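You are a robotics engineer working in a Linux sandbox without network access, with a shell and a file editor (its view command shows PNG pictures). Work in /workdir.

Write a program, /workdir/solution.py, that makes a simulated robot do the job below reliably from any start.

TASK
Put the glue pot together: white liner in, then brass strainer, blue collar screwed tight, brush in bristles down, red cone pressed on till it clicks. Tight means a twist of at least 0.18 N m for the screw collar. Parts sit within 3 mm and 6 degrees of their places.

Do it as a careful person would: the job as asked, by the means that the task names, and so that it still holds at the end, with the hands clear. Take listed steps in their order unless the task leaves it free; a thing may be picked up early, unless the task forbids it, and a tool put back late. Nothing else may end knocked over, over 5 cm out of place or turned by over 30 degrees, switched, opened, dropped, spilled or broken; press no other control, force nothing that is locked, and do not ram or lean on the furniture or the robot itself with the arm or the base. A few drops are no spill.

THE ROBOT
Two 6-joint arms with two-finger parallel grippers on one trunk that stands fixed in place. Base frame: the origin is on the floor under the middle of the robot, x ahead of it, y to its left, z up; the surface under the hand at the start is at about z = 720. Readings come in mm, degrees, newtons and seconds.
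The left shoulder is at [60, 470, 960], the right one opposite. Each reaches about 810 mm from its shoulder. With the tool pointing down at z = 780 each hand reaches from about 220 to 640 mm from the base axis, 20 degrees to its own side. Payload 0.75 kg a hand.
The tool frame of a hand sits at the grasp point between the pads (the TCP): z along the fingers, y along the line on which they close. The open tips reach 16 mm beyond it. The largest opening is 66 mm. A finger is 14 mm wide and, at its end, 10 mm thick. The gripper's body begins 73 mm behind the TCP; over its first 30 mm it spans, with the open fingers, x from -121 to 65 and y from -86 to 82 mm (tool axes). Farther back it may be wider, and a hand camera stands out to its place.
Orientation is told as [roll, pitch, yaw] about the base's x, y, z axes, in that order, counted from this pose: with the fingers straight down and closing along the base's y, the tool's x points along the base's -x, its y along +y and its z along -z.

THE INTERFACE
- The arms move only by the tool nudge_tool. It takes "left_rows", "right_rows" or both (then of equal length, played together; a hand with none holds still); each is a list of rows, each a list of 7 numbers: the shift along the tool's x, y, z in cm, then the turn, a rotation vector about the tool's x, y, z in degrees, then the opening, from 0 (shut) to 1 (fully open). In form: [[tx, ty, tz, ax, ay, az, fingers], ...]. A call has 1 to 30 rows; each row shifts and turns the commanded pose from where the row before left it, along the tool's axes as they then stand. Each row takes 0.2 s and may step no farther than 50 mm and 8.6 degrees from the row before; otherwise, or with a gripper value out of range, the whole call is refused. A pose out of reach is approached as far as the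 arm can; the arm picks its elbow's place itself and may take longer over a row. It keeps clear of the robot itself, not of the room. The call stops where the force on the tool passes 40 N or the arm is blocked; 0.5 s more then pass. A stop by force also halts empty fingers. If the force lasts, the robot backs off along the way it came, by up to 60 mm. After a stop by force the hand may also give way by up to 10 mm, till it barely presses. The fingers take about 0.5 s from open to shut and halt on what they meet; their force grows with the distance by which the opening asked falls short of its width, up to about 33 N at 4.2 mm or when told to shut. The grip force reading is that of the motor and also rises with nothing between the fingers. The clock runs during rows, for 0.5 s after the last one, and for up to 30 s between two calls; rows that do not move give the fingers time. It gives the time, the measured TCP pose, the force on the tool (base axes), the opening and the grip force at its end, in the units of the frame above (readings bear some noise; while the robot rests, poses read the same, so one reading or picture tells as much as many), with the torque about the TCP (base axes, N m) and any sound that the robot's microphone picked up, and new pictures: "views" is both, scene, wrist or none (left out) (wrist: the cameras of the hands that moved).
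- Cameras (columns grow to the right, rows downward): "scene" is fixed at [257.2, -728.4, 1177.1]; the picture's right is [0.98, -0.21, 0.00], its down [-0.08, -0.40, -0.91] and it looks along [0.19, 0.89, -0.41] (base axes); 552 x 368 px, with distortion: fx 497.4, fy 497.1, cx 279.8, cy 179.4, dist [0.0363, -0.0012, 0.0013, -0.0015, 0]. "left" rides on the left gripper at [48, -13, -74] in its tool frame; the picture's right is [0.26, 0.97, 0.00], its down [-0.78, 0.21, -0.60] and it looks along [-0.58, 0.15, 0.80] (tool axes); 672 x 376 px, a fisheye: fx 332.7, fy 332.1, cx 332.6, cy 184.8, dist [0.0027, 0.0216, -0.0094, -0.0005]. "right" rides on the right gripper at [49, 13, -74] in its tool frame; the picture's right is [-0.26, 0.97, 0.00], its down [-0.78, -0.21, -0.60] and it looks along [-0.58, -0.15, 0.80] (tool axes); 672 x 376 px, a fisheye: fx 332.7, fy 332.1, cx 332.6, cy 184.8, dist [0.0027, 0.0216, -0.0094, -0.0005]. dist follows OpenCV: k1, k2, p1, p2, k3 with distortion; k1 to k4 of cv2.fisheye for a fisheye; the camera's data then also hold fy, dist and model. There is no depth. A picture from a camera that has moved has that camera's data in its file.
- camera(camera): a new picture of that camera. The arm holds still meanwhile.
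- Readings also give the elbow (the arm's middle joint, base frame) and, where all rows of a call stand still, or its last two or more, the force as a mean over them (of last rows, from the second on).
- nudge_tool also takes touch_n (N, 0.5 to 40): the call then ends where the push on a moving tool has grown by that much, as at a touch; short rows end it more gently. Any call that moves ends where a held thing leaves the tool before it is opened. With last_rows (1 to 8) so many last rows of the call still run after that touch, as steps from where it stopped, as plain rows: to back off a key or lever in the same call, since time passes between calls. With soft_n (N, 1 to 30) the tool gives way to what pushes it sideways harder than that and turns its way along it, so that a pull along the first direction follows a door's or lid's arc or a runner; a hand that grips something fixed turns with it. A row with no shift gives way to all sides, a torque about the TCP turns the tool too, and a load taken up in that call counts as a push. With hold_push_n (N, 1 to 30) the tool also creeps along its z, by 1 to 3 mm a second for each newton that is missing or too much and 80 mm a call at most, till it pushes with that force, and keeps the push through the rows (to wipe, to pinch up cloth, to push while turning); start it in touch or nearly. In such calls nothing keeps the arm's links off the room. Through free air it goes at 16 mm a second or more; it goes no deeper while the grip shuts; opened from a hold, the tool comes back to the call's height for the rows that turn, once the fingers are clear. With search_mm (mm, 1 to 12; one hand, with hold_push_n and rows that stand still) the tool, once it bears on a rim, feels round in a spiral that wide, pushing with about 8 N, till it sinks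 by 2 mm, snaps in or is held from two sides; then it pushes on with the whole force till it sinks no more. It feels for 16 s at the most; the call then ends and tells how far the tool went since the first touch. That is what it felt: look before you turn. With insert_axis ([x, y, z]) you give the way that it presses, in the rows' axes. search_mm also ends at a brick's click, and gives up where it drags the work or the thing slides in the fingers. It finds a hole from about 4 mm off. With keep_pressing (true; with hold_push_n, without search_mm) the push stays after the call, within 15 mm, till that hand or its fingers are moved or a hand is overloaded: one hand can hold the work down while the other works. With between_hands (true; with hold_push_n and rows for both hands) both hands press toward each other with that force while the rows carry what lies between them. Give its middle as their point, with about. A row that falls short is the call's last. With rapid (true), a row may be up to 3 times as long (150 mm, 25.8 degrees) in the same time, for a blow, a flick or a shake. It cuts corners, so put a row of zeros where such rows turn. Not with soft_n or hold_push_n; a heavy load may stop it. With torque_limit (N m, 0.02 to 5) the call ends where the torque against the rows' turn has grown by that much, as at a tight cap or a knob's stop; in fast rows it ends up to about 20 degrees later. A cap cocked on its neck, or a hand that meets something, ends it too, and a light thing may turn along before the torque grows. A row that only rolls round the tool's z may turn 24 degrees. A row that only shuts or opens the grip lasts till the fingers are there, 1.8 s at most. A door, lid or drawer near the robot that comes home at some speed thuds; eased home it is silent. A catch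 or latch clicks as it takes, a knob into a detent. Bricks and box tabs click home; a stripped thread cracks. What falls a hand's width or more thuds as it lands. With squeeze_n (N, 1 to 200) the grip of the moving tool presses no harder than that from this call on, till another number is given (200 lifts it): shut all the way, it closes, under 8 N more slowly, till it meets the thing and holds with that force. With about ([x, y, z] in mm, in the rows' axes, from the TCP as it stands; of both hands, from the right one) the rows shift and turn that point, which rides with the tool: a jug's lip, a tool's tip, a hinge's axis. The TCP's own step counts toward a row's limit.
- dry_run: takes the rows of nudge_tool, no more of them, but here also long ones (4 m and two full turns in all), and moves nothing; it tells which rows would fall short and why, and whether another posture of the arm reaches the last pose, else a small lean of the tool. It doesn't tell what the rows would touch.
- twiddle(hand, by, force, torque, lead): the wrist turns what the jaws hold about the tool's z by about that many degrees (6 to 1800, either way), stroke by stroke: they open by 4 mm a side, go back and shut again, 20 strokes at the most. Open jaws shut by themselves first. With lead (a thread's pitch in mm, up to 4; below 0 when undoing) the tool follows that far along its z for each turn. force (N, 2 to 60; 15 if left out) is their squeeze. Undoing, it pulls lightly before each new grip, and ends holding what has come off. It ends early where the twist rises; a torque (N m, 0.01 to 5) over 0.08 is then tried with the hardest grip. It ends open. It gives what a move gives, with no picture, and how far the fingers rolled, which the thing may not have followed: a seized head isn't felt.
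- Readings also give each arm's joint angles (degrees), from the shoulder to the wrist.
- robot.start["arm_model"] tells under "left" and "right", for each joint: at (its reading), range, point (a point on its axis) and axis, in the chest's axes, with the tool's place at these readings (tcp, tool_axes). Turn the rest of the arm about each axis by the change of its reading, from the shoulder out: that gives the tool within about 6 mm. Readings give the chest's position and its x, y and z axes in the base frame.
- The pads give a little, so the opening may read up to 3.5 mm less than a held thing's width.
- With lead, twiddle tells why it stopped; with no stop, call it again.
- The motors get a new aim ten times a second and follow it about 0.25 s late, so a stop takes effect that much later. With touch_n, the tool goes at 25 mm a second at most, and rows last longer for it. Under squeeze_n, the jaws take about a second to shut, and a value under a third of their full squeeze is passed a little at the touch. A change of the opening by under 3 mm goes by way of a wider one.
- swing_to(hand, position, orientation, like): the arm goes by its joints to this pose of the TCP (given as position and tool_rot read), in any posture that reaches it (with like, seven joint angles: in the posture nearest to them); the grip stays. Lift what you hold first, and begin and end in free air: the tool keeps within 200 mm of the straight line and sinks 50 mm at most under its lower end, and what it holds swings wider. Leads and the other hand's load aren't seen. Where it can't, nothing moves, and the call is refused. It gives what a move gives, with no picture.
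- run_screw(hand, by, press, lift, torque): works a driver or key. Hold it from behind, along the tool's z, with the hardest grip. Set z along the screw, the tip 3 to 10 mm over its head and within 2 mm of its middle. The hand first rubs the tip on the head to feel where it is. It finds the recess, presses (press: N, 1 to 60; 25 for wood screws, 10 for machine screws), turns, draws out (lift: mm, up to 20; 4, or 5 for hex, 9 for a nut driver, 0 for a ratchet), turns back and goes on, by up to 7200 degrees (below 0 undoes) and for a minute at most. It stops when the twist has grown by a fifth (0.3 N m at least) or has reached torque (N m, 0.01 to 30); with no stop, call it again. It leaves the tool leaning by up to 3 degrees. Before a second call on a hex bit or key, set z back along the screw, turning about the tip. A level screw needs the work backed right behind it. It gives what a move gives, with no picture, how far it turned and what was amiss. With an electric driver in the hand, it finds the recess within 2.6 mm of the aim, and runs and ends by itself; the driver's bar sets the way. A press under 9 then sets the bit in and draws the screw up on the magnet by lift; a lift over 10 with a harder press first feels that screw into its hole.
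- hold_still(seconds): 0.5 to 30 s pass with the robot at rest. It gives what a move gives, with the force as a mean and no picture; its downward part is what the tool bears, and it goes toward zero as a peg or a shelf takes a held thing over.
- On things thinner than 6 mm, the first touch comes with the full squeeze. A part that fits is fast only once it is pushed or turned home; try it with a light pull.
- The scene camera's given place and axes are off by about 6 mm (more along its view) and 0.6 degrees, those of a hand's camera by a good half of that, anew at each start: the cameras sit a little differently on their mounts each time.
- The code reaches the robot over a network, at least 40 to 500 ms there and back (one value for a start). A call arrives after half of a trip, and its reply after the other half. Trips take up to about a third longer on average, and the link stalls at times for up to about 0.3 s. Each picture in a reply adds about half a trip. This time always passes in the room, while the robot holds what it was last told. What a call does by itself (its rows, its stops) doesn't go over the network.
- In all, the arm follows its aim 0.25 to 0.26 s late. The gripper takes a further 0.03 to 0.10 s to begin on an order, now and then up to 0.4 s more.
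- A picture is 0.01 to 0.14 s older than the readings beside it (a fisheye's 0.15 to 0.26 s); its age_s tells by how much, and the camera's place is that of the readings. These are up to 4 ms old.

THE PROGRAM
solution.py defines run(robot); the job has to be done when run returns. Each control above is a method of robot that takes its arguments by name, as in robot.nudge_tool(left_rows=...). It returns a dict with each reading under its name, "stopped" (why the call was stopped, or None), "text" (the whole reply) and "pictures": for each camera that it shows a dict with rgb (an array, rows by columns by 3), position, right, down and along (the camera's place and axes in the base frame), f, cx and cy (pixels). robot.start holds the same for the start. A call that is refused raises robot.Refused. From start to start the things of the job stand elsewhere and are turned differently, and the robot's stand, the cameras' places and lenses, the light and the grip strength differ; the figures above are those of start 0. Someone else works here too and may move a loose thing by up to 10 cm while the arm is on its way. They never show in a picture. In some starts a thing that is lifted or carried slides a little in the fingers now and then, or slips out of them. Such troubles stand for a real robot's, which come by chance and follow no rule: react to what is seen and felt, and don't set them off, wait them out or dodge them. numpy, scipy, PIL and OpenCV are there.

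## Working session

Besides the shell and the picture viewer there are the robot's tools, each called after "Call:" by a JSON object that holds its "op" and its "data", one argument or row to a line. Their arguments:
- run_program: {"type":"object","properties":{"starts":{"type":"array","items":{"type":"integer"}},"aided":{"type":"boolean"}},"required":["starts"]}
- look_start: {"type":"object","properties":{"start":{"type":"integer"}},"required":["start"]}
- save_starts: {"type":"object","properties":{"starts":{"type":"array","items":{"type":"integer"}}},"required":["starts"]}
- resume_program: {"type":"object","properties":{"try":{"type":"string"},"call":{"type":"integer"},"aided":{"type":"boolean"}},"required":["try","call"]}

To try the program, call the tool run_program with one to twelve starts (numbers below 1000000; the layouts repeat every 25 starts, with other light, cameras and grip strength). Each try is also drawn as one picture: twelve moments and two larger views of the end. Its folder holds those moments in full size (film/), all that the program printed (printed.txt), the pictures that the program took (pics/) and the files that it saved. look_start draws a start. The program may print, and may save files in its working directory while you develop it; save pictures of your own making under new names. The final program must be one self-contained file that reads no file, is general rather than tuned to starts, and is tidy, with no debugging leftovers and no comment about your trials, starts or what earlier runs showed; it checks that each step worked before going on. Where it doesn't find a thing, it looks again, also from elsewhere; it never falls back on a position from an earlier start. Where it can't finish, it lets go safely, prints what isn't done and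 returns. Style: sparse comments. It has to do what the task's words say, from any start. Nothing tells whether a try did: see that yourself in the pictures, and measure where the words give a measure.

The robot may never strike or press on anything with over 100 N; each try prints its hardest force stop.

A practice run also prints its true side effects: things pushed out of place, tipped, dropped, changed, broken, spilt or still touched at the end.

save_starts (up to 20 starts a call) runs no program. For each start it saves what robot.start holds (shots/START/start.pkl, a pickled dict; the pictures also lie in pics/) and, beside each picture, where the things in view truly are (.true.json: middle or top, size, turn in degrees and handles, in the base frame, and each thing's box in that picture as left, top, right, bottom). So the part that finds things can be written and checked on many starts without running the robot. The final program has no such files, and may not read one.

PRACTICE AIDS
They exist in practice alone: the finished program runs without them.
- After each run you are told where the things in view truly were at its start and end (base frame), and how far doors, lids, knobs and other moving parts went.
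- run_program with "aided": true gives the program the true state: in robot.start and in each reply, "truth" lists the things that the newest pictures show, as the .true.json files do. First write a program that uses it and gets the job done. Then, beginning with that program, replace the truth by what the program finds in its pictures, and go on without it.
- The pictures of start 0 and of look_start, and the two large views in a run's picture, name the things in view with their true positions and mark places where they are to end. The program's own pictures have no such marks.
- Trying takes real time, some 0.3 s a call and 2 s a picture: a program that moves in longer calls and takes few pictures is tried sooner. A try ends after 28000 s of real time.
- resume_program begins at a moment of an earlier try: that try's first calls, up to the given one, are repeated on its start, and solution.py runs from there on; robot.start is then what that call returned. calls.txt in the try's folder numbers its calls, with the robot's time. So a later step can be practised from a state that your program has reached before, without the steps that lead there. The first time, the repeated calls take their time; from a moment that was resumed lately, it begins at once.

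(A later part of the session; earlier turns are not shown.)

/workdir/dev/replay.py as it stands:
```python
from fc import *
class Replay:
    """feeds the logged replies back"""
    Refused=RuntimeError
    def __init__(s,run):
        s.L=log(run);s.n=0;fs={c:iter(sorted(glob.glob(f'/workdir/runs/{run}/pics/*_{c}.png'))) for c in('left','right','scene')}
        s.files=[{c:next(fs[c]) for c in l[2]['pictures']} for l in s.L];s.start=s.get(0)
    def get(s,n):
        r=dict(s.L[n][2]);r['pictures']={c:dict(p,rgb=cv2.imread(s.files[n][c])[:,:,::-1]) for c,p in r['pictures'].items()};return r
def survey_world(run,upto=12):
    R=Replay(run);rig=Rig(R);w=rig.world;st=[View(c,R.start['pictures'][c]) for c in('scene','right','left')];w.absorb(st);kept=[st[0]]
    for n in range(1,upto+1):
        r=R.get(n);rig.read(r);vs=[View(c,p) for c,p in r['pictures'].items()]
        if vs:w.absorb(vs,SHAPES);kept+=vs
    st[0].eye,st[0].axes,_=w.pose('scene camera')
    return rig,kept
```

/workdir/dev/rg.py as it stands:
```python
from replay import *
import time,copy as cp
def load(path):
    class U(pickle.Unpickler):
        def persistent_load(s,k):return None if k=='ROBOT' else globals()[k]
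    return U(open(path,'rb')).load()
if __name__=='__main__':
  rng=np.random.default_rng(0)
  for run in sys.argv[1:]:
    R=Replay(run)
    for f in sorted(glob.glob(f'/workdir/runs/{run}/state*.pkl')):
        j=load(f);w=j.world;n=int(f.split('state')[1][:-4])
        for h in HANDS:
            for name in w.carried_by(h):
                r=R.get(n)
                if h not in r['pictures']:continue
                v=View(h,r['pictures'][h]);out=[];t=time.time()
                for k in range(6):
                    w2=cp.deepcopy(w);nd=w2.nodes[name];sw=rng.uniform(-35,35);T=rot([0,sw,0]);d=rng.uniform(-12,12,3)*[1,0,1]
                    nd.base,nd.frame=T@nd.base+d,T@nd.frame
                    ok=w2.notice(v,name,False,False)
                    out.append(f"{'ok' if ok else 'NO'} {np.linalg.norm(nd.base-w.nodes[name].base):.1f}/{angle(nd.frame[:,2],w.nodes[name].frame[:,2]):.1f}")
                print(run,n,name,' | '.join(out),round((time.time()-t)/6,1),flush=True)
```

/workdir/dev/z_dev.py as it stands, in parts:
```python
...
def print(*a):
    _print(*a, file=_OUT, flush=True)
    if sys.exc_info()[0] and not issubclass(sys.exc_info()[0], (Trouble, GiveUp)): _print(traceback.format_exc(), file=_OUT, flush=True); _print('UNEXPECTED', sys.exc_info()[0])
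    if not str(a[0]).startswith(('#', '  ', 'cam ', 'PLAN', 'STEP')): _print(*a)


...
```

Call:
{"op": "run_program", "data": {
  "starts": [158,159,160,161,162,163,164,165],
  "aided": true
}}

```text
start 158: the program ran to its end; ended at 1211 s after 302 calls; force stops 0; side effects: none; picture: runs/044_start158/film.png
truly, at the start (base frame, mm): glue pot middle [486.0, -71.0, 759.0], turned -2.0 degrees; liner middle [488.0, 180.0, 755.0], turned 74.0 degrees; strainer middle [581.0, 76.0, 755.0], turned 62.0 degrees; pot brush middle [498.0, 107.0, 777.0], turned 3.0 degrees; screw collar middle [502.0, -270.0, 740.0], turned 59.0 degrees; cone cap middle [613.0, -89.0, 748.0], turned -78.0 degrees; brush holder middle [592.0, -10.0, 749.0], turned -90.0 degrees; gluer switch middle [682.0, 255.0, 831.0], turned to -45.0 degrees (shut -45.0, open 45.0)
truly, at the end (base frame, mm): glue pot middle [488.0, -70.0, 759.0], turned -1.0 degrees; screw collar middle [488.0, -70.0, 810.0], turned 56.0 degrees; cone cap middle [488.0, -70.0, 849.0], turned -142.0 degrees; belt speed dial middle [682.0, 369.0, 831.0], turned to -45.0 degrees (shut -45.0, open 45.0); heater switch middle [682.0, 426.0, 831.0], turned to -45.0 degrees (shut -45.0, open 45.0); belt switch middle [682.0, 312.0, 831.0], turned to -45.0 degrees (shut -45.0, open 45.0); temperature dial middle [682.0, 483.0, 831.0], turned to 0.0 degrees (shut -45.0, open 45.0); gluer switch middle [682.0, 255.0, 831.0], turned to -45.0 degrees (shut -45.0, open 45.0)
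truly, parts that move: gluer switch turns from -45 (shut) to 45 (open) degrees: -45 at the start, -45 to -45 on the way, -45 at the end; belt switch turns from -45 (shut) to 45 (open) degrees: -45 at the start, -45 to -45 on the way, -45 at the end; belt speed dial turns from -45 (shut) to 45 (open) degrees: -45 at the start, -45 to -45 on the way, -45 at the end; heater switch turns from -45 (shut) to 45 (open) degrees: -45 at the start, -45 to -45 on the way, -45 at the end; temperature dial turns from -45 (shut) to 45 (open) degrees: 0 at the start, 0 to 0 on the way, 0 at the end
DROP strainer at [576.9  64.8 864.3]
With the strainer: dropped on purpose.
DROP brush at [500.4 103.2 885.7]
With the brush: dropped on purpose.
With the brush: the brush has swung in the fingers.
DROP cone at [604.2 -92.2 908.8]
With the cone: dropped on purpose.
The glue pot is put together.
real 2256 cpu 551 calls 302

start 159: the program ran to its end; ended at 1028 s after 283 calls; force stops 0; side effects: none; picture: runs/044_start159/film.png
truly, at the start (base frame, mm): glue pot middle [504.0, 66.0, 759.0], turned -106.0 degrees; liner middle [639.0, 135.0, 755.0], turned 29.0 degrees; strainer middle [595.0, 219.0, 755.0], turned -155.0 degrees; pot brush middle [471.0, 268.0, 777.0], turned -166.0 degrees; screw collar middle [496.0, -144.0, 740.0], turned 108.0 degrees; cone cap middle [619.0, -107.0, 748.0], turned -1.0 degrees; gluer switch middle [732.0, 305.0, 831.0], turned to -45.0 degrees (shut -45.0, open 45.0); brush holder middle [642.0, 40.0, 749.0], turned -90.0 degrees; belt switch middle [732.0, 362.0, 831.0], turned to -45.0 degrees (shut -45.0, open 45.0)
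truly, at the end (base frame, mm): glue pot middle [483.0, 80.0, 759.0], turned -105.0 degrees; screw collar middle [483.0, 80.0, 810.0], turned 32.0 degrees; cone cap middle [483.0, 80.0, 849.0], turned -53.0 degrees; belt switch middle [732.0, 362.0, 831.0], turned to -45.0 degrees (shut -45.0, open 45.0); belt speed dial middle [732.0, 419.0, 831.0], turned to -45.0 degrees (shut -45.0, open 45.0); gluer switch middle [732.0, 305.0, 831.0], turned to -45.0 degrees (shut -45.0, open 45.0); heater switch middle [732.0, 476.0, 831.0], turned to -45.0 degrees (shut -45.0, open 45.0); temperature dial middle [732.0, 533.0, 831.0], turned to 0.0 degrees (shut -45.0, open 45.0)
truly, parts that move: gluer switch turns from -45 (shut) to 45 (open) degrees: -45 at the start, -45 to -45 on the way, -45 at the end; belt switch turns from -45 (shut) to 45 (open) degrees: -45 at the start, -45 to -45 on the way, -45 at the end; belt speed dial turns from -45 (shut) to 45 (open) degrees: -45 at the start, -45 to -45 on the way, -45 at the end; heater switch turns from -45 (shut) to 45 (open) degrees: -45 at the start, -45 to -45 on the way, -45 at the end; temperature dial turns from -45 (shut) to 45 (open) degrees: 0 at the start, 0 to 0 on the way, 0 at the end
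DROP strainer at [598.3 216.4 823.9]
With the strainer: dropped on purpose.
DROP brush at [472.7 261.5 884.4]
With the brush: dropped on purpose.
DROP cone at [ 621.6 -112.   751.3]
With the cone: dropped on purpose.
With the cone: stopped in row 10 (right hand): the held thing left the tool; the commanded pose is now the measured one.
With the cone: the cone has moved.
The glue pot is put together.
real 2119 cpu 532 calls 283

start 160: the program ran to its end; ended at 1233 s after 284 calls; force stops 0; side effects: none; picture: runs/044_start160/film.png
truly, at the start (base frame, mm): glue pot middle [415.0, 55.0, 759.0], turned -2.0 degrees; liner middle [417.0, 226.0, 755.0], turned 117.0 degrees; strainer middle [521.0, 180.0, 755.0], turned 134.0 degrees; pot brush middle [554.0, -132.0, 777.0], turned 132.0 degrees; screw collar middle [446.0, -150.0, 740.0], turned -42.0 degrees; cone cap middle [386.0, -61.0, 748.0], turned 29.0 degrees; gluer switch middle [632.0, 305.0, 831.0], turned to -45.0 degrees (shut -45.0, open 45.0); belt switch middle [632.0, 362.0, 831.0], turned to -45.0 degrees (shut -45.0, open 45.0); belt speed dial middle [632.0, 419.0, 831.0], turned to -45.0 degrees (shut -45.0, open 45.0); heater switch middle [632.0, 476.0, 831.0], turned to -45.0 degrees (shut -45.0, open 45.0); brush holder middle [542.0, 40.0, 749.0], turned -90.0 degrees
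truly, at the end (base frame, mm): glue pot middle [415.0, 54.0, 759.0], turned -2.0 degrees; screw collar middle [415.0, 54.0, 810.0], turned -79.0 degrees; cone cap middle [415.0, 54.0, 849.0], turned -6.0 degrees; belt switch middle [632.0, 362.0, 831.0], turned to -45.0 degrees (shut -45.0, open 45.0); belt speed dial middle [632.0, 419.0, 831.0], turned to -45.0 degrees (shut -45.0, open 45.0); gluer switch middle [632.0, 305.0, 831.0], turned to -45.0 degrees (shut -45.0, open 45.0); heater switch middle [632.0, 476.0, 831.0], turned to -45.0 degrees (shut -45.0, open 45.0); temperature dial middle [632.0, 533.0, 831.0], turned to 0.0 degrees (shut -45.0, open 45.0)
truly, parts that move: gluer switch turns from -45 (shut) to 45 (open) degrees: -45 at the start, -45 to -45 on the way, -45 at the end; belt switch turns from -45 (shut) to 45 (open) degrees: -45 at the start, -45 to -45 on the way, -45 at the end; belt speed dial turns from -45 (shut) to 45 (open) degrees: -45 at the start, -45 to -45 on the way, -45 at the end; heater switch turns from -45 (shut) to 45 (open) degrees: -45 at the start, -45 to -45 on the way, -45 at the end; temperature dial turns from -45 (shut) to 45 (open) degrees: 0 at the start, 0 to 0 on the way, 0 at the end
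DROP strainer at [524.8 177.8 805.7]
With the strainer: dropped on purpose.
With the strainer: stopped in row 12 (left hand): the held thing left the tool; the commanded pose is now the measured one.
DROP brush at [ 559.5 -131.6  849.7]
With the brush: dropped on purpose.
DROP cone at [391.4 -63.5 848.3]
With the cone: dropped on purpose.
The glue pot is put together.
real 2423 cpu 642 calls 284

start 161: the program ran to its end; ended at 929 s after 240 calls; force stops 0; side effects: none; picture: runs/044_start161/film.png
truly, at the start (base frame, mm): glue pot middle [379.0, -77.0, 759.0], turned -100.0 degrees; liner middle [459.0, 164.0, 755.0], turned 119.0 degrees; strainer middle [453.0, 51.0, 755.0], turned 101.0 degrees; pot brush middle [503.0, -78.0, 785.0], turned 73.0 degrees; screw collar middle [384.0, -217.0, 740.0], turned -94.0 degrees; cone cap middle [506.0, -253.0, 748.0], turned 42.0 degrees; brush holder middle [498.0, -56.0, 749.0], turned -99.0 degrees; gluer switch middle [632.0, 205.0, 831.0], turned to -45.0 degrees (shut -45.0, open 45.0)
truly, at the end (base frame, mm): glue pot middle [379.0, -77.0, 759.0], turned -101.0 degrees; screw collar middle [379.0, -77.0, 810.0], turned -102.0 degrees; cone cap middle [379.0, -77.0, 849.0], turned 130.0 degrees; heater switch middle [632.0, 376.0, 831.0], turned to -45.0 degrees (shut -45.0, open 45.0); belt speed dial middle [632.0, 319.0, 831.0], turned to -45.0 degrees (shut -45.0, open 45.0); temperature dial middle [632.0, 433.0, 831.0], turned to 0.0 degrees (shut -45.0, open 45.0); belt switch middle [632.0, 262.0, 831.0], turned to -45.0 degrees (shut -45.0, open 45.0); gluer switch middle [632.0, 205.0, 831.0], turned to -45.0 degrees (shut -45.0, open 45.0); brush holder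 middle [498.0, -56.0, 749.0], turned -99.0 degrees
truly, parts that move: gluer switch turns from -45 (shut) to 45 (open) degrees: -45 at the start, -45 to -45 on the way, -45 at the end; belt speed dial turns from -45 (shut) to 45 (open) degrees: -45 at the start, -45 to -45 on the way, -45 at the end; belt switch turns from -45 (shut) to 45 (open) degrees: -45 at the start, -45 to -45 on the way, -45 at the end; heater switch turns from -45 (shut) to 45 (open) degrees: -45 at the start, -45 to -45 on the way, -45 at the end; temperature dial turns from -45 (shut) to 45 (open) degrees: 0 at the start, 0 to 0 on the way, 0 at the end
DROP strainer at [452.1  56.1 763.6]
With the strainer: dropped on purpose.
DROP brush at [482.7 -70.7 877.5]
With the brush: dropped on purpose.
DROP cone at [ 501.8 -252.2  843. ]
With the cone: dropped on purpose.
The glue pot is put together.
real 1835 cpu 388 calls 240

start 162: the program ran to its end; ended at 1204 s after 319 calls; force stops 0; side effects: none; picture: runs/044_start162/film.png
truly, at the start (base frame, mm): glue pot middle [467.0, -6.0, 759.0], turned -106.0 degrees; liner middle [481.0, 158.0, 755.0], turned -24.0 degrees; strainer middle [583.0, 196.0, 755.0], turned 139.0 degrees; pot brush middle [600.0, -32.0, 777.0], turned 35.0 degrees; screw collar middle [472.0, -217.0, 740.0], turned 86.0 degrees; cone cap middle [581.0, -179.0, 748.0], turned -62.0 degrees; gluer switch middle [682.0, 255.0, 831.0], turned to -45.0 degrees (shut -45.0, open 45.0); belt switch middle [682.0, 312.0, 831.0], turned to -45.0 degrees (shut -45.0, open 45.0); brush holder middle [605.0, 8.0, 749.0], turned -95.0 degrees; belt speed dial middle [682.0, 369.0, 831.0], turned to -45.0 degrees (shut -45.0, open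 45.0)
truly, at the end (base frame, mm): glue pot middle [441.0, -38.0, 759.0], turned -109.0 degrees; screw collar middle [441.0, -38.0, 810.0], turned 98.0 degrees; cone cap middle [441.0, -38.0, 849.0], turned -75.0 degrees; belt speed dial middle [682.0, 369.0, 831.0], turned to -45.0 degrees (shut -45.0, open 45.0); belt switch middle [682.0, 312.0, 831.0], turned to -45.0 degrees (shut -45.0, open 45.0); heater switch middle [682.0, 426.0, 831.0], turned to -45.0 degrees (shut -45.0, open 45.0); gluer switch middle [682.0, 255.0, 831.0], turned to -45.0 degrees (shut -45.0, open 45.0); temperature dial middle [682.0, 483.0, 831.0], turned to 0.0 degrees (shut -45.0, open 45.0)
truly, parts that move: gluer switch turns from -45 (shut) to 45 (open) degrees: -45 at the start, -45 to -45 on the way, -45 at the end; belt switch turns from -45 (shut) to 45 (open) degrees: -45 at the start, -45 to -45 on the way, -45 at the end; belt speed dial turns from -45 (shut) to 45 (open) degrees: -45 at the start, -45 to -45 on the way, -45 at the end; heater switch turns from -45 (shut) to 45 (open) degrees: -45 at the start, -45 to -45 on the way, -45 at the end; temperature dial turns from -45 (shut) to 45 (open) degrees: 0 at the start, 0 to 0 on the way, 0 at the end
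DROP strainer at [583.4 194.6 826.8]
With the strainer: dropped on purpose.
With the strainer: the strainer has moved.
DROP brush at [596.9 -36.6 762.4]
With the brush: dropped on purpose.
With the brush: the fingers have missed the brush.
With the brush: out of reach.
DROP cone at [ 575.6 -182.   892.2]
With the cone: dropped on purpose.
The glue pot is put together.
real 2340 cpu 510 calls 319

start 163: the program ran to its end; ended at 1070 s after 275 calls; force stops 0; side effects: none; picture: runs/044_start163/film.png
truly, at the start (base frame, mm): glue pot middle [476.0, 47.0, 759.0], turned -94.0 degrees; liner middle [436.0, 242.0, 755.0], turned -155.0 degrees; strainer middle [584.0, 164.0, 755.0], turned -106.0 degrees; pot brush middle [472.0, 154.0, 777.0], turned 0.0 degrees; screw collar middle [431.0, -171.0, 740.0], turned -91.0 degrees; cone cap middle [586.0, -199.0, 748.0], turned -96.0 degrees; brush holder middle [592.0, 40.0, 749.0], turned -90.0 degrees; gluer switch middle [682.0, 305.0, 831.0], turned to -45.0 degrees (shut -45.0, open 45.0); belt switch middle [682.0, 362.0, 831.0], turned to -45.0 degrees (shut -45.0, open 45.0); belt speed dial middle [682.0, 419.0, 831.0], turned to -45.0 degrees (shut -45.0, open 45.0)
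truly, at the end (base frame, mm): glue pot middle [470.0, 52.0, 759.0], turned -93.0 degrees; screw collar middle [470.0, 52.0, 810.0], turned 41.0 degrees; cone cap middle [470.0, 52.0, 849.0], turned -30.0 degrees; belt switch middle [682.0, 362.0, 831.0], turned to -45.0 degrees (shut -45.0, open 45.0); belt speed dial middle [682.0, 419.0, 831.0], turned to -45.0 degrees (shut -45.0, open 45.0); gluer switch middle [682.0, 305.0, 831.0], turned to -45.0 degrees (shut -45.0, open 45.0); heater switch middle [682.0, 476.0, 831.0], turned to -45.0 degrees (shut -45.0, open 45.0); temperature dial middle [682.0, 533.0, 831.0], turned to 0.0 degrees (shut -45.0, open 45.0)
truly, parts that move: gluer switch turns from -45 (shut) to 45 (open) degrees: -45 at the start, -45 to -45 on the way, -45 at the end; belt switch turns from -45 (shut) to 45 (open) degrees: -45 at the start, -45 to -45 on the way, -45 at the end; belt speed dial turns from -45 (shut) to 45 (open) degrees: -45 at the start, -45 to -45 on the way, -45 at the end; heater switch turns from -45 (shut) to 45 (open) degrees: -45 at the start, -45 to -45 on the way, -45 at the end; temperature dial turns from -45 (shut) to 45 (open) degrees: 0 at the start, 0 to 0 on the way, 0 at the end
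DROP strainer at [580.3 167.3 752.2]
With the strainer: dropped on purpose.
DROP brush at [467.7 157.8 802.7]
With the brush: dropped on purpose.
DROP cone at [ 587.5 -193.7  750.1]
With the cone: dropped on purpose.
With the cone: the cone does not show in the hand.
The glue pot is put together.
real 1996 cpu 400 calls 275

start 164: the program ran to its end; ended at 779 s after 226 calls; force stops 0; side effects: none; picture: runs/044_start164/film.png
truly, at the start (base frame, mm): glue pot middle [361.0, 79.0, 759.0], turned -171.0 degrees; liner middle [486.0, 218.0, 755.0], turned 165.0 degrees; strainer middle [478.0, 133.0, 755.0], turned 102.0 degrees; pot brush middle [367.0, 210.0, 777.0], turned -137.0 degrees; screw collar middle [357.0, -144.0, 740.0], turned -137.0 degrees; cone cap middle [436.0, -58.0, 748.0], turned 162.0 degrees; gluer switch middle [582.0, 305.0, 831.0], turned to -45.0 degrees (shut -45.0, open 45.0); brush holder middle [492.0, 40.0, 749.0], turned -90.0 degrees; belt switch middle [582.0, 362.0, 831.0], turned to -45.0 degrees (shut -45.0, open 45.0); belt speed dial middle [582.0, 419.0, 831.0], turned to -45.0 degrees (shut -45.0, open 45.0)
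truly, at the end (base frame, mm): glue pot middle [363.0, 79.0, 759.0], turned -172.0 degrees; screw collar middle [363.0, 79.0, 810.0], turned -86.0 degrees; cone cap middle [363.0, 79.0, 849.0], turned -153.0 degrees; belt switch middle [582.0, 362.0, 831.0], turned to -45.0 degrees (shut -45.0, open 45.0); belt speed dial middle [582.0, 419.0, 831.0], turned to -45.0 degrees (shut -45.0, open 45.0); gluer switch middle [582.0, 305.0, 831.0], turned to -45.0 degrees (shut -45.0, open 45.0); heater switch middle [582.0, 476.0, 831.0], turned to -45.0 degrees (shut -45.0, open 45.0); temperature dial middle [582.0, 533.0, 831.0], turned to 0.0 degrees (shut -45.0, open 45.0); brush holder middle [492.0, 40.0, 749.0], turned -90.0 degrees
truly, parts that move: gluer switch turns from -45 (shut) to 45 (open) degrees: -45 at the start, -45 to -45 on the way, -45 at the end; belt switch turns from -45 (shut) to 45 (open) degrees: -45 at the start, -45 to -45 on the way, -45 at the end; belt speed dial turns from -45 (shut) to 45 (open) degrees: -45 at the start, -45 to -45 on the way, -45 at the end; heater switch turns from -45 (shut) to 45 (open) degrees: -45 at the start, -45 to -45 on the way, -45 at the end; temperature dial turns from -45 (shut) to 45 (open) degrees: 0 at the start, 0 to 0 on the way, 0 at the end
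DROP strainer at [471.4 133.  748.2]
With the strainer: dropped on purpose.
DROP brush at [360.3 210.  884.6]
With the brush: dropped on purpose.
DROP cone at [429.  -56.1 761.6]
With the cone: dropped on purpose.
With the cone: the cone does not show in the hand.
The glue pot is put together.
real 1500 cpu 277 calls 226

start 165: the program ran to its end; ended at 999 s after 281 calls; force stops 0; side effects: none; picture: runs/044_start165/film.png
truly, at the start (base frame, mm): glue pot middle [448.0, -17.0, 759.0], turned -88.0 degrees; liner middle [590.0, 127.0, 755.0], turned -74.0 degrees; strainer middle [438.0, 125.0, 755.0], turned 103.0 degrees; pot brush middle [476.0, -227.0, 777.0], turned -162.0 degrees; screw collar middle [417.0, -144.0, 740.0], turned -99.0 degrees; cone cap middle [600.0, -196.0, 748.0], turned 180.0 degrees; gluer switch middle [682.0, 255.0, 831.0], turned to -45.0 degrees (shut -45.0, open 45.0); belt switch middle [682.0, 312.0, 831.0], turned to -45.0 degrees (shut -45.0, open 45.0); brush holder middle [592.0, -10.0, 749.0], turned -90.0 degrees; belt speed dial middle [682.0, 369.0, 831.0], turned to -45.0 degrees (shut -45.0, open 45.0); heater switch middle [682.0, 426.0, 831.0], turned to -45.0 degrees (shut -45.0, open 45.0); temperature dial middle [682.0, 483.0, 831.0], turned to 0.0 degrees (shut -45.0, open 45.0)
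truly, at the end (base frame, mm): glue pot middle [434.0, -28.0, 759.0], turned -87.0 degrees; screw collar middle [434.0, -28.0, 810.0], turned -175.0 degrees; cone cap middle [434.0, -28.0, 849.0], turned -159.0 degrees; belt speed dial middle [682.0, 369.0, 831.0], turned to -45.0 degrees (shut -45.0, open 45.0); belt switch middle [682.0, 312.0, 831.0], turned to -45.0 degrees (shut -45.0, open 45.0); heater switch middle [682.0, 426.0, 831.0], turned to -45.0 degrees (shut -45.0, open 45.0); gluer switch middle [682.0, 255.0, 831.0], turned to -45.0 degrees (shut -45.0, open 45.0); temperature dial middle [682.0, 483.0, 831.0], turned to 0.0 degrees (shut -45.0, open 45.0)
truly, parts that move: gluer switch turns from -45 (shut) to 45 (open) degrees: -45 at the start, -45 to -45 on the way, -45 at the end; belt switch turns from -45 (shut) to 45 (open) degrees: -45 at the start, -45 to -45 on the way, -45 at the end; belt speed dial turns from -45 (shut) to 45 (open) degrees: -45 at the start, -45 to -45 on the way, -45 at the end; heater switch turns from -45 (shut) to 45 (open) degrees: -45 at the start, -45 to -45 on the way, -45 at the end; temperature dial turns from -45 (shut) to 45 (open) degrees: 0 at the start, 0 to 0 on the way, 0 at the end
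DROP strainer at [434.7 128.1 863.1]
With the strainer: dropped on purpose.
With the strainer: the fingers have missed the strainer.
With the strainer: the strainer has moved.
DROP brush at [ 476.1 -226.1  745.8]
With the brush: dropped on purpose.
DROP cone at [ 599.3 -192.5  759. ]
With the cone: dropped on purpose.
With the cone: the cone does not show in the hand.
The glue pot is put together.
real 2182 cpu 532 calls 281
```

```bash
cd /workdir; python dev/sm.py 044 | cut -c1-330; show(){ grep -B$3 -A1 -m1 "$2" runs/044_start$1/debug.txt | cut -c1-330; echo; }; show 165 "fingers have missed" 22; show 162 "fingers have missed" 16
```

```text
start158 303 strokes 4 Tz [0.19, 0.36, 0.41] F 23 search 1 uns 0 heard ['thud', 'thud', 'thud', 'snap'] off {} ['find strainer', 'find brush', 'put_down brush', 'put_down brush', 'find cone', 'put_down cone', 'push_home cone', 'pick conex3', 'pick brushx4', 'insert conex2', 'pick strainerx2', 'insert strainerx2', 'insert brushx3
start159 284 strokes 4 Tz [0.16, 0.35, 0.41] F 31 search 0 uns 0 heard ['thud', 'thud', 'thud', 'snap'] off {} ['find strainer', 'put_down strainer', 'slide_pot', 'find brush', 'find cone', 'put_down cone', 'find cone', 'push_home cone', 'pick conex4', 'pick brushx2', 'insert conex2', 'pick strainerx3', 'insert strainerx2', 'ins
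start160 285 strokes 4 Tz [0.02, 0.21, 0.41] F 22 search 0 uns 1 heard ['thud', 'thud', 'thud', 'snap'] off {} ['find strainer', 'find strainer', 'put_down strainer', 'find brush', 'find cone', 'put_down cone', 'push_home cone', 'pick conex3', 'pick brushx2', 'insert conex2', 'pick strainerx4', 'insert strainerx3', 'insert brush
start161 241 strokes 4 Tz [0.05, 0.29, 0.45] F 23 search 0 uns 0 heard ['thud', 'thud', 'snap'] off {} ['find strainer', 'find brush', 'put_down brush', 'find cone', 'push_home cone', 'pick conex2', 'pick brushx3', 'insert conex2', 'pick strainerx2', 'insert strainerx2', 'insert brushx2']
start162 320 strokes 4 Tz [0.24, 0.36, 0.4] F 33 search 0 uns 1 heard ['thud', 'thud', 'snap'] off {} ['find strainer', 'put_down strainer', 'slide_pot', 'find brush', 'find cone', 'push_home cone', 'push_home cone', 'pick conex2', 'pick brushx4', 'insert conex2', 'pick strainerx4', 'insert strainerx2', 'insert brushx2']
start163 276 strokes 4 Tz [0.2, 0.32, 0.42] F 28 search 1 uns 0 heard ['snap'] off {} ['find strainer', 'put_down strainer', 'slide_pot', 'find brush', 'put_down cone', 'find cone', 'push_home cone', 'pick conex2', 'pick brushx2', 'insert conex3', 'pick strainerx3', 'insert strainerx2', 'insert brushx2']
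start164 227 strokes 4 Tz [0.0, 0.16, 0.4] F 28 search 0 uns 0 heard ['thud', 'snap'] off {} ['find strainer', 'find brush', 'put_down cone', 'find cone', 'push_home cone', 'pick conex2', 'pick brushx2', 'insert conex3', 'pick strainerx2', 'insert strainerx2', 'insert brushx2']
start165 282 strokes 4 Tz [0.08, 0.32, 0.42] F 26 search 0 uns 0 heard ['snap'] off {'pot brush': (2, 0, 0)} ['find strainer', 'put_down strainer', 'slide_pot', 'find brush', 'put_down cone', 'find cone', 'push_home cone', 'pick conex2', 'pick brushx2', 'insert conex3', 'pick strainerx5', 'insert strainerx2', 'insert brushx2']
#45 t148.8 nudge l n25  p[435.  123.3 938. ] F[ 3.7 -4.1 -1.6] Tz-0.03 op65.9/0.0 
STEP find strainer
    see #46 s:str(55,0.87,1.4) l:pot(211,0.86,1.2) l:lin(98,0.87,1.5) l:col(154,0.95,1.0) l:hol(133,0.89,0.8) r:pot(180,0.89,1.3) r:lin(79,0.98,1.0) r:str(62,0.95,1.0) r:col(144,0.89,1.8) r:bru(93,0.89,2.1) r:hol(82,0.87,1.2) s:pot(156,0.88,1.5) s:lin(75,0.97,1.3) s:str(56,0.88,1.4) s:col(109,0.96,1.1) s:bru(86,0.95,2.2) s:con(6
        pot*[449.3 -15.2 721.2][-0. -0.] T[-1.3 -1.8 -0.7]t0y-88 | lin*[449.2 -15.6 738.1][-0. -0.] at[-0.1 -0.5 16.9] T[-1.1 -1.4 -1.3]t0y-95 | str*[427.2 242.6 790.7][0.1 0.1] T[ 1.7  1.3 -1. ]t180y-97
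PLAN strainer left grasp (140, None) cost 104 heading -70
STEP pick strainer left
#47 t184.6 nudge l n22  p[447.6 189.9 824.9] F[ 1.1 -1.6  0.9] Tz0.05 op65.9/0.0 
    see #48 STRAY2.7 l:str(252,0.76,2.7) l:str(252,0.76,0.8)
        pot?[448.8 -14.4 721.5][-0. -0.] T[-0.8 -2.6 -1. ]t0y-88 | lin?[448.7 -14.8 738.4][-0.  -0.1] at[-0.1 -0.4 16.9] T[-0.7 -2.2 -1.6]t0y-95 | str*[426.7 245.4 790.9][0.  0.1] T[ 2.3 -1.5 -1.2]t180y-97
#49 t195.4 nudge l n16  p[429.6 237.7 808.8] F[-2.6  3.3  2.6] Tz-0.04 op65.9/0.0 
    miss [1.1 1.2 0.3]
    see #50 STRAY4.7 l:str(215,0.84,4.7) l:str(142,0.78,1.1)
        pot?[448.8 -14.4 721.5][-0. -0.] T[-0.8 -2.6 -1. ]t0y-88 | lin?[448.7 -14.8 738.4][-0.  -0.1] at[-0.1 -0.4 16.9] T[-0.7 -2.2 -1.6]t0y-95 | str*[426.5 245.9 787.6][0.2 0. ] T[ 2.3 -1.9  2.1]t180y-97
    miss [0.8 4.3 0.1]
#51 t209.4 nudge l n14  p[430.4 236.  741.7] F[-7.8  6.   4.2] Tz-0.01 op65.9/0.0 
    see #52 STRAY2.5 l:str(357,0.63,2.5) l:str(357,0.64,1.1)
        pot?[449.2 -14.7 721.5][-0.  -0.1] T[-1.1 -2.3 -1. ]t0y-88 | lin?[449.  -15.1 738.4][-0.  -0.1] at[-0.1 -0.4 16.9] T[-1.  -1.9 -1.6]t0y-95 | str*[427.2 245.6 788.1][0.3 0.1] T[ 1.7 -1.7  1.6]t180y-97
    miss [1.1 0.6 0.1]
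    miss [1.1 0.6 0.1]
    miss [1.1 0.6 0.1]
#53 t220.9 nudge l n2  p[431.9 235.2 739.7] F[ 1.  -0.2  1.4] Tz0.07 op0.0/25.0 
#54 t222.3 nudge l n2  p[431.8 235.3 739.5] F[ 1.5 -1.6  0.5] Tz-0.02 op65.8/0.0 
With the strainer: the fingers have missed the strainer.
#55 t225.3 nudge l n12  p[430.6 236.7 816.5] F[ 2.3 -1.2 -3.5] Tz-0.01 op65.8/0.0 

#214 t834.0 nudge r n12  p[568.4 -60.3 870.9] F[11.   9.4 -2.3] Tz0.01 op35.9/0.0 
    see #215 STRAY1.8 r:bru(158,0.85,1.8) r:bru(158,0.84,1.5) r:hol(137,0.79,1.5)
        pot?[435.8 -40.  720.5][-0.1 -0.1] T[ 4.3  2.1 -0. ]t0y-109 | col?[435.4 -40.1 789.8][-0.5 -0.1] at[-0.3  0.1 69.2] T[4.8 2.1 0.4]t0y98 | bru*[596.  -39.2 720.4][-0.1 -0.1] T[ 4.1  3.3 -0.1]t0y43
#216 t847.4 nudge r n15  p[598.5 -32.6 859.3] F[3.3 2.3 2.3] Tz0.04 op35.9/0.0 
    miss [0.5 1.5 0.6]
    see #217 STRAY2.0 r:bru(121,0.83,2.0) r:bru(121,0.83,1.6) r:hol(84,0.86,1.5)
        pot?[435.7 -40.  720.5][-0.1 -0.1] T[ 4.3  2.1 -0. ]t0y-109 | col?[435.3 -40.  789.8][-0.5 -0.1] at[-0.3  0.1 69.2] T[4.8 2.1 0.4]t0y98 | bru*[596.1 -39.1 720.3][-0.1 -0.1] T[ 4.1  3.2 -0.1]t0y43
    miss [0.9 1.7 0.7]
#218 t859.1 nudge r n8  p[600.3 -32.5 826.6] F[0.  0.9 2.6] Tz0.0 op35.9/0.0 
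    see #219 STRAY2.6 r:bru(243,0.85,2.6) r:bru(242,0.84,1.8) r:hol(173,0.81,2.1)
        pot?[435.8 -39.9 720.4][-0.1 -0.2] T[4.2 2.  0.1]t0y-109 | col?[435.4 -40.  789.6][-0.5 -0.1] at[-0.3  0.1 69.3] T[4.8 2.  0.6]t0y98 | bru*[596.4 -38.9 720.2][-0.2 -0.1] T[3.8 3.  0. ]t0y43
    miss [0.6 0.2 0.6]
    miss [0.6 0.2 0.6]
    miss [0.6 0.2 0.6]
#220 t870.4 nudge r n2  p[599.9 -33.7 822.4] F[-3.  -2.8  1.7] Tz-0.02 op0.0/21.9 
#221 t871.7 nudge r n2  p[599.9 -33.7 822.1] F[-4.3 -2.9  0.6] Tz-0.03 op36.3/0.0 
With the brush: the fingers have missed the brush.
#222 t874.4 nudge r n9  p[598.7 -34.1 879.1] F[ 0.3 -0.9 -3.3] Tz0.01 op36.3/0.0 
```

```bash
cd /workdir; show(){ grep -B$3 -A1 -m1 "$2" runs/044_start$1/debug.txt | sed -E 's/pot[?*][^|]*\| //' | cut -c1-270; echo; }; show 159 "With the cone: stopped" 24; show 160 "With the strainer: stopped" 22; show 162 "With the brush: out of" 10
```

```text
STEP pick cone right
#234 t812.7 nudge r n10  p[ 613.  -128.6  808.8] F[ 8.1  7.4 -5.2] Tz-0.16 op61.7/0.0 
    see #235 STRAY4.4 r:con(180,0.78,0.7) r:con(178,0.77,0.1) r:hol(92,0.75,0.9)
        bru?[486.5  74.4 751.3][-0.1 -0.2] at[-0.1 -0.3 30.6] T[-4.4  5.8  0.9]t0y-176 | con*[ 644.7 -106.6  744.9][54.7 12.6] T[-1.4  7.4 -1.2]t101y-113
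#236 t823.6 nudge r n15  p[ 655.9 -110.9  784.3] F[-7.8 -6.5  4.4] Tz-0.13 op61.7/0.1 
    miss [3.2 5.3 0.6]
#237 t826.2 nudge r n10  p[ 659.  -111.6  789.8] F[-9.6 -6.8  4.5] Tz-0.11 op61.7/0.0 
    miss [1.4 0.2 0.1]
    see #238 STRAY3.1 r:con(203,0.83,3.1) r:con(203,0.82,1.4) r:hol(105,0.79,1.4)
        bru?[486.5  74.4 751.3][-0.1 -0.2] at[-0.1 -0.3 30.6] T[-4.4  5.8  1. ]t0y-176 | con*[ 645.2 -106.4  744.3][54.8 12.7] T[-2.   7.2 -0.9]t101y-113
    miss [1.4 1.2 0.6]
#239 t833.9 nudge r n10  p[ 660.2 -102.4  746.4] F[-5.8 -6.1  5.6] Tz-0.12 op61.7/0.1 
    see #240 STRAY1.6 r:con(250,0.89,1.6) r:con(250,0.89,0.5) r:hol(97,0.69,3.6)
        bru?[486.5  74.4 751.2][-0.1 -0.2] at[-0.1 -0.3 30.6] T[-4.5  5.8  1. ]t0y-176 | con*[ 645.5 -106.3  744.1][54.8 12.6] T[-2.3  7.2 -0.6]t101y-113
    miss [1.5 0.  0.3]
    miss [1.5 0.  0.3]
    miss [1.5 0.  0.3]
#241 t840.2 nudge r n2  p[ 660.9 -101.5  746.9] F[-4.7 -4.5  4.5] Tz0.01 op40.9/30.8 
#242 t842.0 nudge r n6  p[ 661.1 -101.6  776.6] F[ 9.5  7.2 -6.9] Tz0.1 op40.9/31.4 
    see #243 r:con(250,0.92,1.9) r:hol(106,0.80,2.9)
        bru?[486.5  74.4 751.3][-0.1 -0.2] at[-0.1 -0.3 30.6] T[-4.5  5.8  1. ]t0y-176 | con*[ 645.7 -104.7  772.9][55.3 10.8] in[13.7  0.4 -9.4][-28.9  -2.1  49.4] T[-2.8  7.5 -0.8]t100y-111
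  STATE 243
STEP put_down cone right
#244 t875.3 nudge r n30  p[ 657.  -120.2  847.6] F[-8.3 -6.3  0.4] Tz-0.07 op0.0/23.9 ['heard: thud', 'stopped in row 10 (right hand): the held thing left the tool; the commanded pose is now the measured one']
With the cone: stopped in row 10 (right hand): the held thing left the tool; the commanded pose is now the measured one.
#245 t881.3 nudge r n25  p[ 658.4 -117.2  850.8] F[-2.7 -1.5  0.4] Tz-0.05 op65.9/0.1 

STEP pick strainer left
#47 t201.0 nudge l n5  p[518.7 182.  830.7] F[ 1.9 -1.3  2.7] Tz0.02 op65.9/0.0 
    see #48 STRAY1.4 l:str(284,0.81,1.4) l:str(284,0.81,0.8) l:hol(220,0.90,1.6)
        lin?[420.2  52.3 737.7][-0.2  0. ] at[ 0.2 -0.6 16.7] T[-5.1  1.7 -0.9]t0y96 | str*[525.5 178.2 721.1][-0.1 -0.1] T[-5.5  0.8 -0.8]t0y134
#49 t216.8 nudge l n9  p[524.6 180.7 813.9] F[ 2.3 -1.1  2.7] Tz0.02 op65.9/0.0 
    miss [0.7 0.1 0.3]
    see #50 STRAY1.2 l:str(320,0.88,1.2) l:str(320,0.88,0.7) l:hol(199,0.92,1.4)
        lin?[420.2  52.3 737.7][-0.2  0. ] at[ 0.2 -0.6 16.7] T[-5.1  1.7 -0.9]t0y96 | str*[525.5 178.2 721.2][-0.1 -0.1] T[-5.4  0.8 -0.9]t0y134
    miss [0.4 0.6 0.3]
#51 t236.3 nudge l n6  p[523.6 181.  791.7] F[ 1.5 -1.3  2.5] Tz0.01 op65.9/0.0 
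    see #52 STRAY1.0 l:str(394,0.88,1.0) l:str(394,0.88,0.6) l:hol(122,0.92,2.3)
        lin?[420.2  52.3 737.8][-0.2  0. ] at[ 0.2 -0.6 16.7] T[-5.1  1.7 -1. ]t0y96 | str*[525.4 178.3 721.3][-0.1 -0.1] T[-5.3  0.7 -1. ]t0y134
    miss [0.7 0.2 0.4]
    miss [0.7 0.2 0.4]
    miss [0.7 0.2 0.4]
#53 t253.1 nudge l n2  p[522.2 181.9 787.6] F[-2.4  2.1  3.2] Tz-0.03 op47.1/33.0 
#54 t255.2 nudge l n6  p[522.7 183.  813. ] F[-0.4  0.6 -5.1] Tz0.0 op47.1/32.7 
    see #55 l:str(391,0.87,0.4) l:hol(196,0.92,1.5)
        lin?[420.3  52.3 737.8][-0.2  0. ] at[ 0.2 -0.6 16.7] T[-5.2  1.7 -1. ]t0y96 | str*[526.2 179.9 747.8][-0.4  0.1] in[ 6.1 -0.4 66.5][ -4.3   0.3 -57.1] T[-4.9  1.1 -1.5]t0y135
  STATE 55
STEP insert strainer left
#56 t260.4 nudge l n23  p[516.8 170.7 937.4] F[ 4.  -1.4  1.1] Tz0.02 op0.2/25.5 ['heard: thud', 'stopped in row 12 (left hand): the held thing left the tool; the commanded pose is now the measured one']
With the strainer: stopped in row 12 (left hand): the held thing left the tool; the commanded pose is now the measured one.
#57 t266.7 nudge l n25  p[517.4 172.7 933.9] F[ 3.4 -3.   1.2] Tz0.03 op66.1/0.1 

#222 t874.4 nudge r n9  p[598.7 -34.1 879.1] F[ 0.3 -0.9 -3.3] Tz0.01 op36.3/0.0 
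PLAN brush right grasp (35, None) cost 46 heading 40
STEP pick brush right
#223 t880.1 nudge r n11  p[568.3 -56.9 881.7] F[11.3 10.  -2.2] Tz0.01 op36.3/0.2 
    see #224 r:hol(113,0.71,1.3)
        col?[435.4 -40.  789.6][-0.5 -0.1] at[-0.3  0.1 69.2] T[4.8 2.  0.6]t0y98 | bru?[596.5 -38.9 720.2][-0.2 -0.1] T[-41.3 -38.  -43. ]t85y98
    see #225 STRAY189.1 s:bru(61,0.88,0.6) l:pot(126,0.90,1.2) l:col(105,0.84,1.4) l:bru(48,0.59,1.4) l:con(32,0.95,1.7) l:hol(81,0.80,1.6) r:hol(114,0.76,1.1) s:pot(141,0.91,1.5) s:col(116,0.94,0.7) s:bru(61,0.88,0.7) s:con(47,0.97,1.6) s:hol(79,0.96,0.6)
        col*[435.5 -39.9 789.7][-0.4 -0.1] at[-0.3  0.1 69.2] T[4.7 1.9 0.5]t0y98 | bru*[590.9 -41.7 728.8][-41.9 -38.7] T[5.6 3.  0.3]t85y98
#226 t914.3 nudge r n30  p[595.8 -55.8 825.2] F[7.1 5.6 9.8] Tz0.15 op36.3/0.0 
#227 t916.1 nudge r n23  p[575.4 -68.4 843.1] F[10.3  8.2 18.6] Tz0.04 op36.3/0.1 ['right hand out of reach, approached as far as the arm can: row 5 (row 5: joint 2 at its end (1 is at the shoulder); short by 7.0 mm and 2.0 degrees)']
With the brush: out of reach.
#228 t919.4 nudge r n12  p[574.2 -78.4 872.8] F[ 5.8  4.2 -7.9] Tz-0.03 op36.3/0.2 
```

```bash
cd /workdir; ls runs/044_start162/pics | sed -n '1,3p'; ls runs/044_start162/pics | grep -E "^(217|219|224)_"; ls runs/044_start165/pics | grep -E "^0(50|52|5[6-9])_"; grep -A12 -m1 "fingers have missed" runs/044_start165/debug.txt | sed -E 's/pot[?*][^|]*\| //' | cut -c1-250; cd dev; python - <<'EOF'
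import cv2,numpy as np,glob
def g(r,n,c): return cv2.imread(glob.glob(f'/workdir/runs/{r}/pics/{n:03d}_{c}.png')[0])
ims=[g('044_start162',217,'right'),g('044_start162',219,'right'),g('044_start165',50,'left'),g('044_start165',52,'left')]
cv2.imwrite('/tmp/o.png',np.vstack([np.hstack(ims[:2]),np.hstack(ims[2:])]))
EOF
```

```text
000_left.json
000_left.png
000_right.json
057_left.json
057_left.png
With the strainer: the fingers have missed the strainer.
#55 t225.3 nudge l n12  p[430.6 236.7 816.5] F[ 2.3 -1.2 -3.5] Tz-0.01 op65.8/0.0 
PLAN strainer left grasp (140, None) cost 104 heading -70
STEP pick strainer left
#56 t258.7 nudge l n14  p[445.3 194.6 828.2] F[-0.3 -0.2  2.4] Tz0.01 op65.8/0.0 
    see #57 STRAY72.5 l:str(110,0.93,1.0) l:str(110,0.93,0.8)
        lin?[449.  -15.1 738.4][-0.1 -0.1] at[-0.1 -0.4 16.9] T[-1.  -1.9 -1.6]t0y-95 | str*[407.8 306.1 791. ][0.  0.1] T[ 2.2 -2.2 -1.3]t180y-62
With the strainer: the strainer has moved.
PLAN strainer left grasp (140, None) cost 102 heading -30
STEP pick strainer left
#58 t293.3 nudge l n16  p[454.1 274.9 829. ] F[-0.9 -0.1  2.5] Tz-0.04 op65.8/0.1 
    see #59 STRAY2.3 l:str(247,0.79,2.3) l:str(248,0.79,1.4)
        lin?[449.1 -14.9 738. ][-0.1 -0.1] at[-0.1 -0.4 16.9] T[-1.  -2.  -1.2]t0y-95 | str*[409.1 306.4 790.6][-0.   0.1] T[ 0.9 -2.5 -0.9]t180y-62Traceback (most recent call last):
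  File "<stdin>", line 3, in <module>
  File "<stdin>", line 2, in g
IndexError: list index out of range
```

View /tmp/o.png

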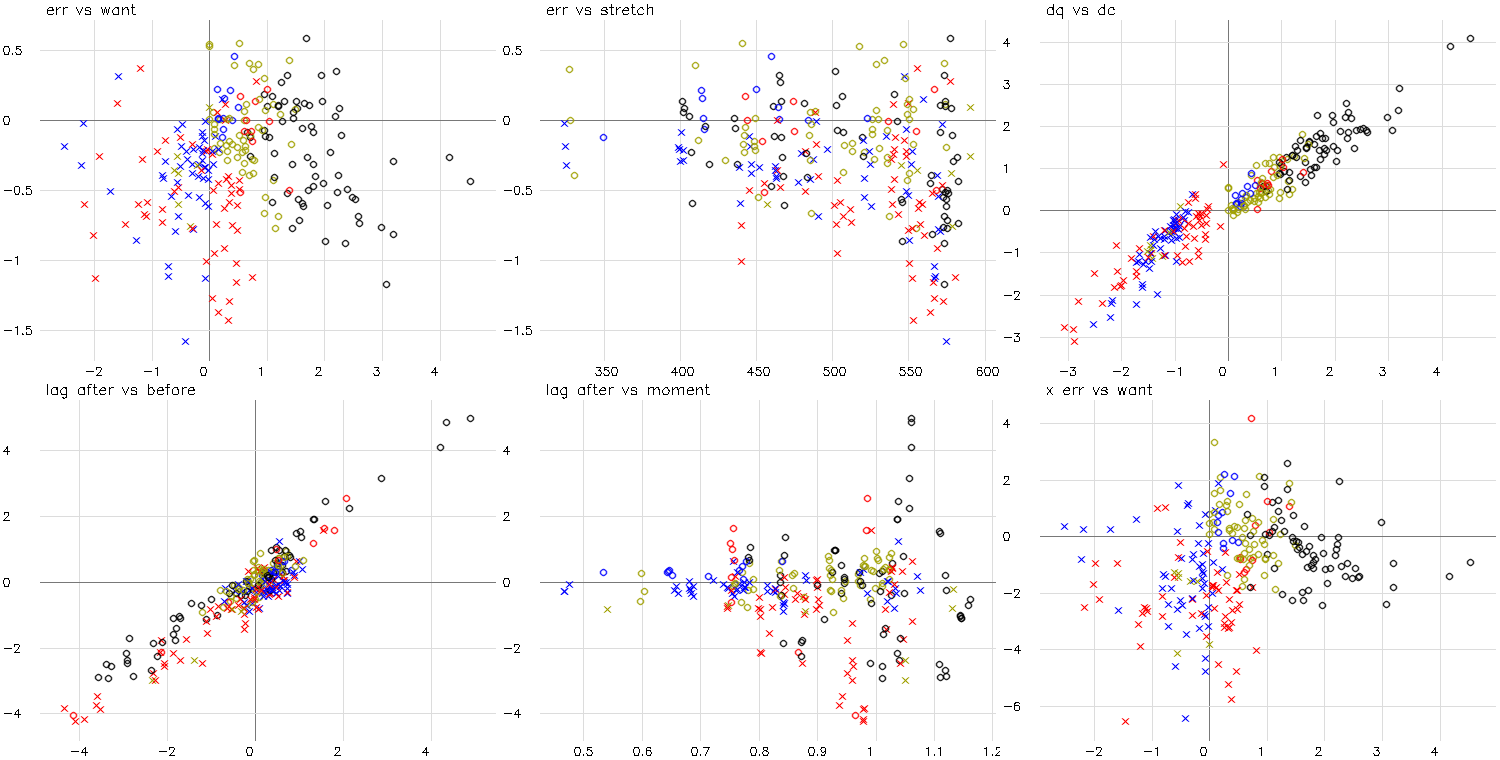

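```bash
cd /workdir/dev; cat > v1.py <<'EOF'
from rg import *
ims=[]
for run,ns,c in(('044_start162',(217,219),'right'),('044_start165',(50,52),'left')):
    R=Replay(run);L=pickle.load(open(f'../runs/{run}/log.pkl','rb'))
    for n in ns: ims.append(R.get(n)['pictures'][c]['rgb'][:,:,::-1])
    for n in range(ns[1]-1,ns[1]+3):
        r=L[n][2];print(run,n,r['time'],r[c+'_position'],r[c+'_tool_rot'],r[c+'_opening'],r[c+'_wrist_force'],[(t['name'],t['centre'],t['tilt']) for t in r.get('truth') or [] if t['name'] in('pot brush','strainer')],L[n][1].get(c+'_rows')[-1])
cv2.imwrite('/tmp/o.png',np.vstack([np.hstack(ims[:2]),np.hstack(ims[2:])]))
EOF
python v1.py
```

```text
044_start162 218 859.1 [600.3, -32.5, 826.6] [2.0, -38.1, 37.7] 35.9 [0.0, 0.9, 2.6] [('pot brush', [600.0, -36.0, 777.0], 0)] [0.0, 0.0, 0.0, 0.0, 0.0, 0.0, 0.5424242424242424]
044_start162 219 860.1 [600.2, -32.6, 826.1] [2.0, -38.1, 37.7] 35.9 [-1.0, -0.2, 3.1] [('pot brush', [600.0, -36.0, 777.0], 0)] [0.0, 0.0, 0.0, 0.0, 0.0, 0.0, 0.5424242424242424]
044_start162 220 870.4 [599.9, -33.7, 822.4] [2.1, -37.8, 37.6] 0.0 [-3.0, -2.8, 1.7] [('pot brush', [555.0, -77.0, 734.0], 85)] [0.0, 0.0, 0.0, 0.0, 0.0, 0.0, 0.0]
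044_start162 221 871.7 [599.9, -33.7, 822.1] [2.1, -37.8, 37.6] 36.3 [-4.3, -2.9, 0.6] [('pot brush', [555.0, -77.0, 734.0], 85)] [0.0, 0.0, 0.0, 0.0, 0.0, 0.0, 0.5424242424242424]
044_start165 51 209.4 [430.4, 236.0, 741.7] [0.5, 38.9, -70.5] 65.9 [-7.8, 6.0, 4.2] [('strainer', [429.0, 244.0, 755.0], 180), ('pot brush', [476.0, -227.0, 777.0], 0)] [0.0, 0.0, 0.0, 0.0, 0.0, 0.0, 1.0]
044_start165 52 210.2 [430.6, 235.9, 741.6] [0.6, 38.9, -70.5] 65.9 [-8.2, 6.2, 3.6] [('strainer', [429.0, 244.0, 755.0], 180), ('pot brush', [476.0, -227.0, 777.0], 0)] [0.0, 0.0, 0.0, 0.0, 0.0, 0.0, 1.0]
044_start165 53 220.9 [431.9, 235.2, 739.7] [0.7, 38.5, -70.4] 0.0 [1.0, -0.2, 1.4] [('strainer', [410.0, 304.0, 755.0], 180), ('pot brush', [476.0, -227.0, 777.0], 0)] [0.0, 0.0, 0.0, 0.0, 0.0, 0.0, 0.0]
044_start165 54 222.3 [431.8, 235.3, 739.5] [0.6, 38.5, -70.4] 65.8 [1.5, -1.6, 0.5] [('strainer', [410.0, 304.0, 755.0], 180), ('pot brush', [476.0, -227.0, 777.0], 0)] [0.0, 0.0, 0.0, 0.0, 0.0, 0.0, 1.0]
```

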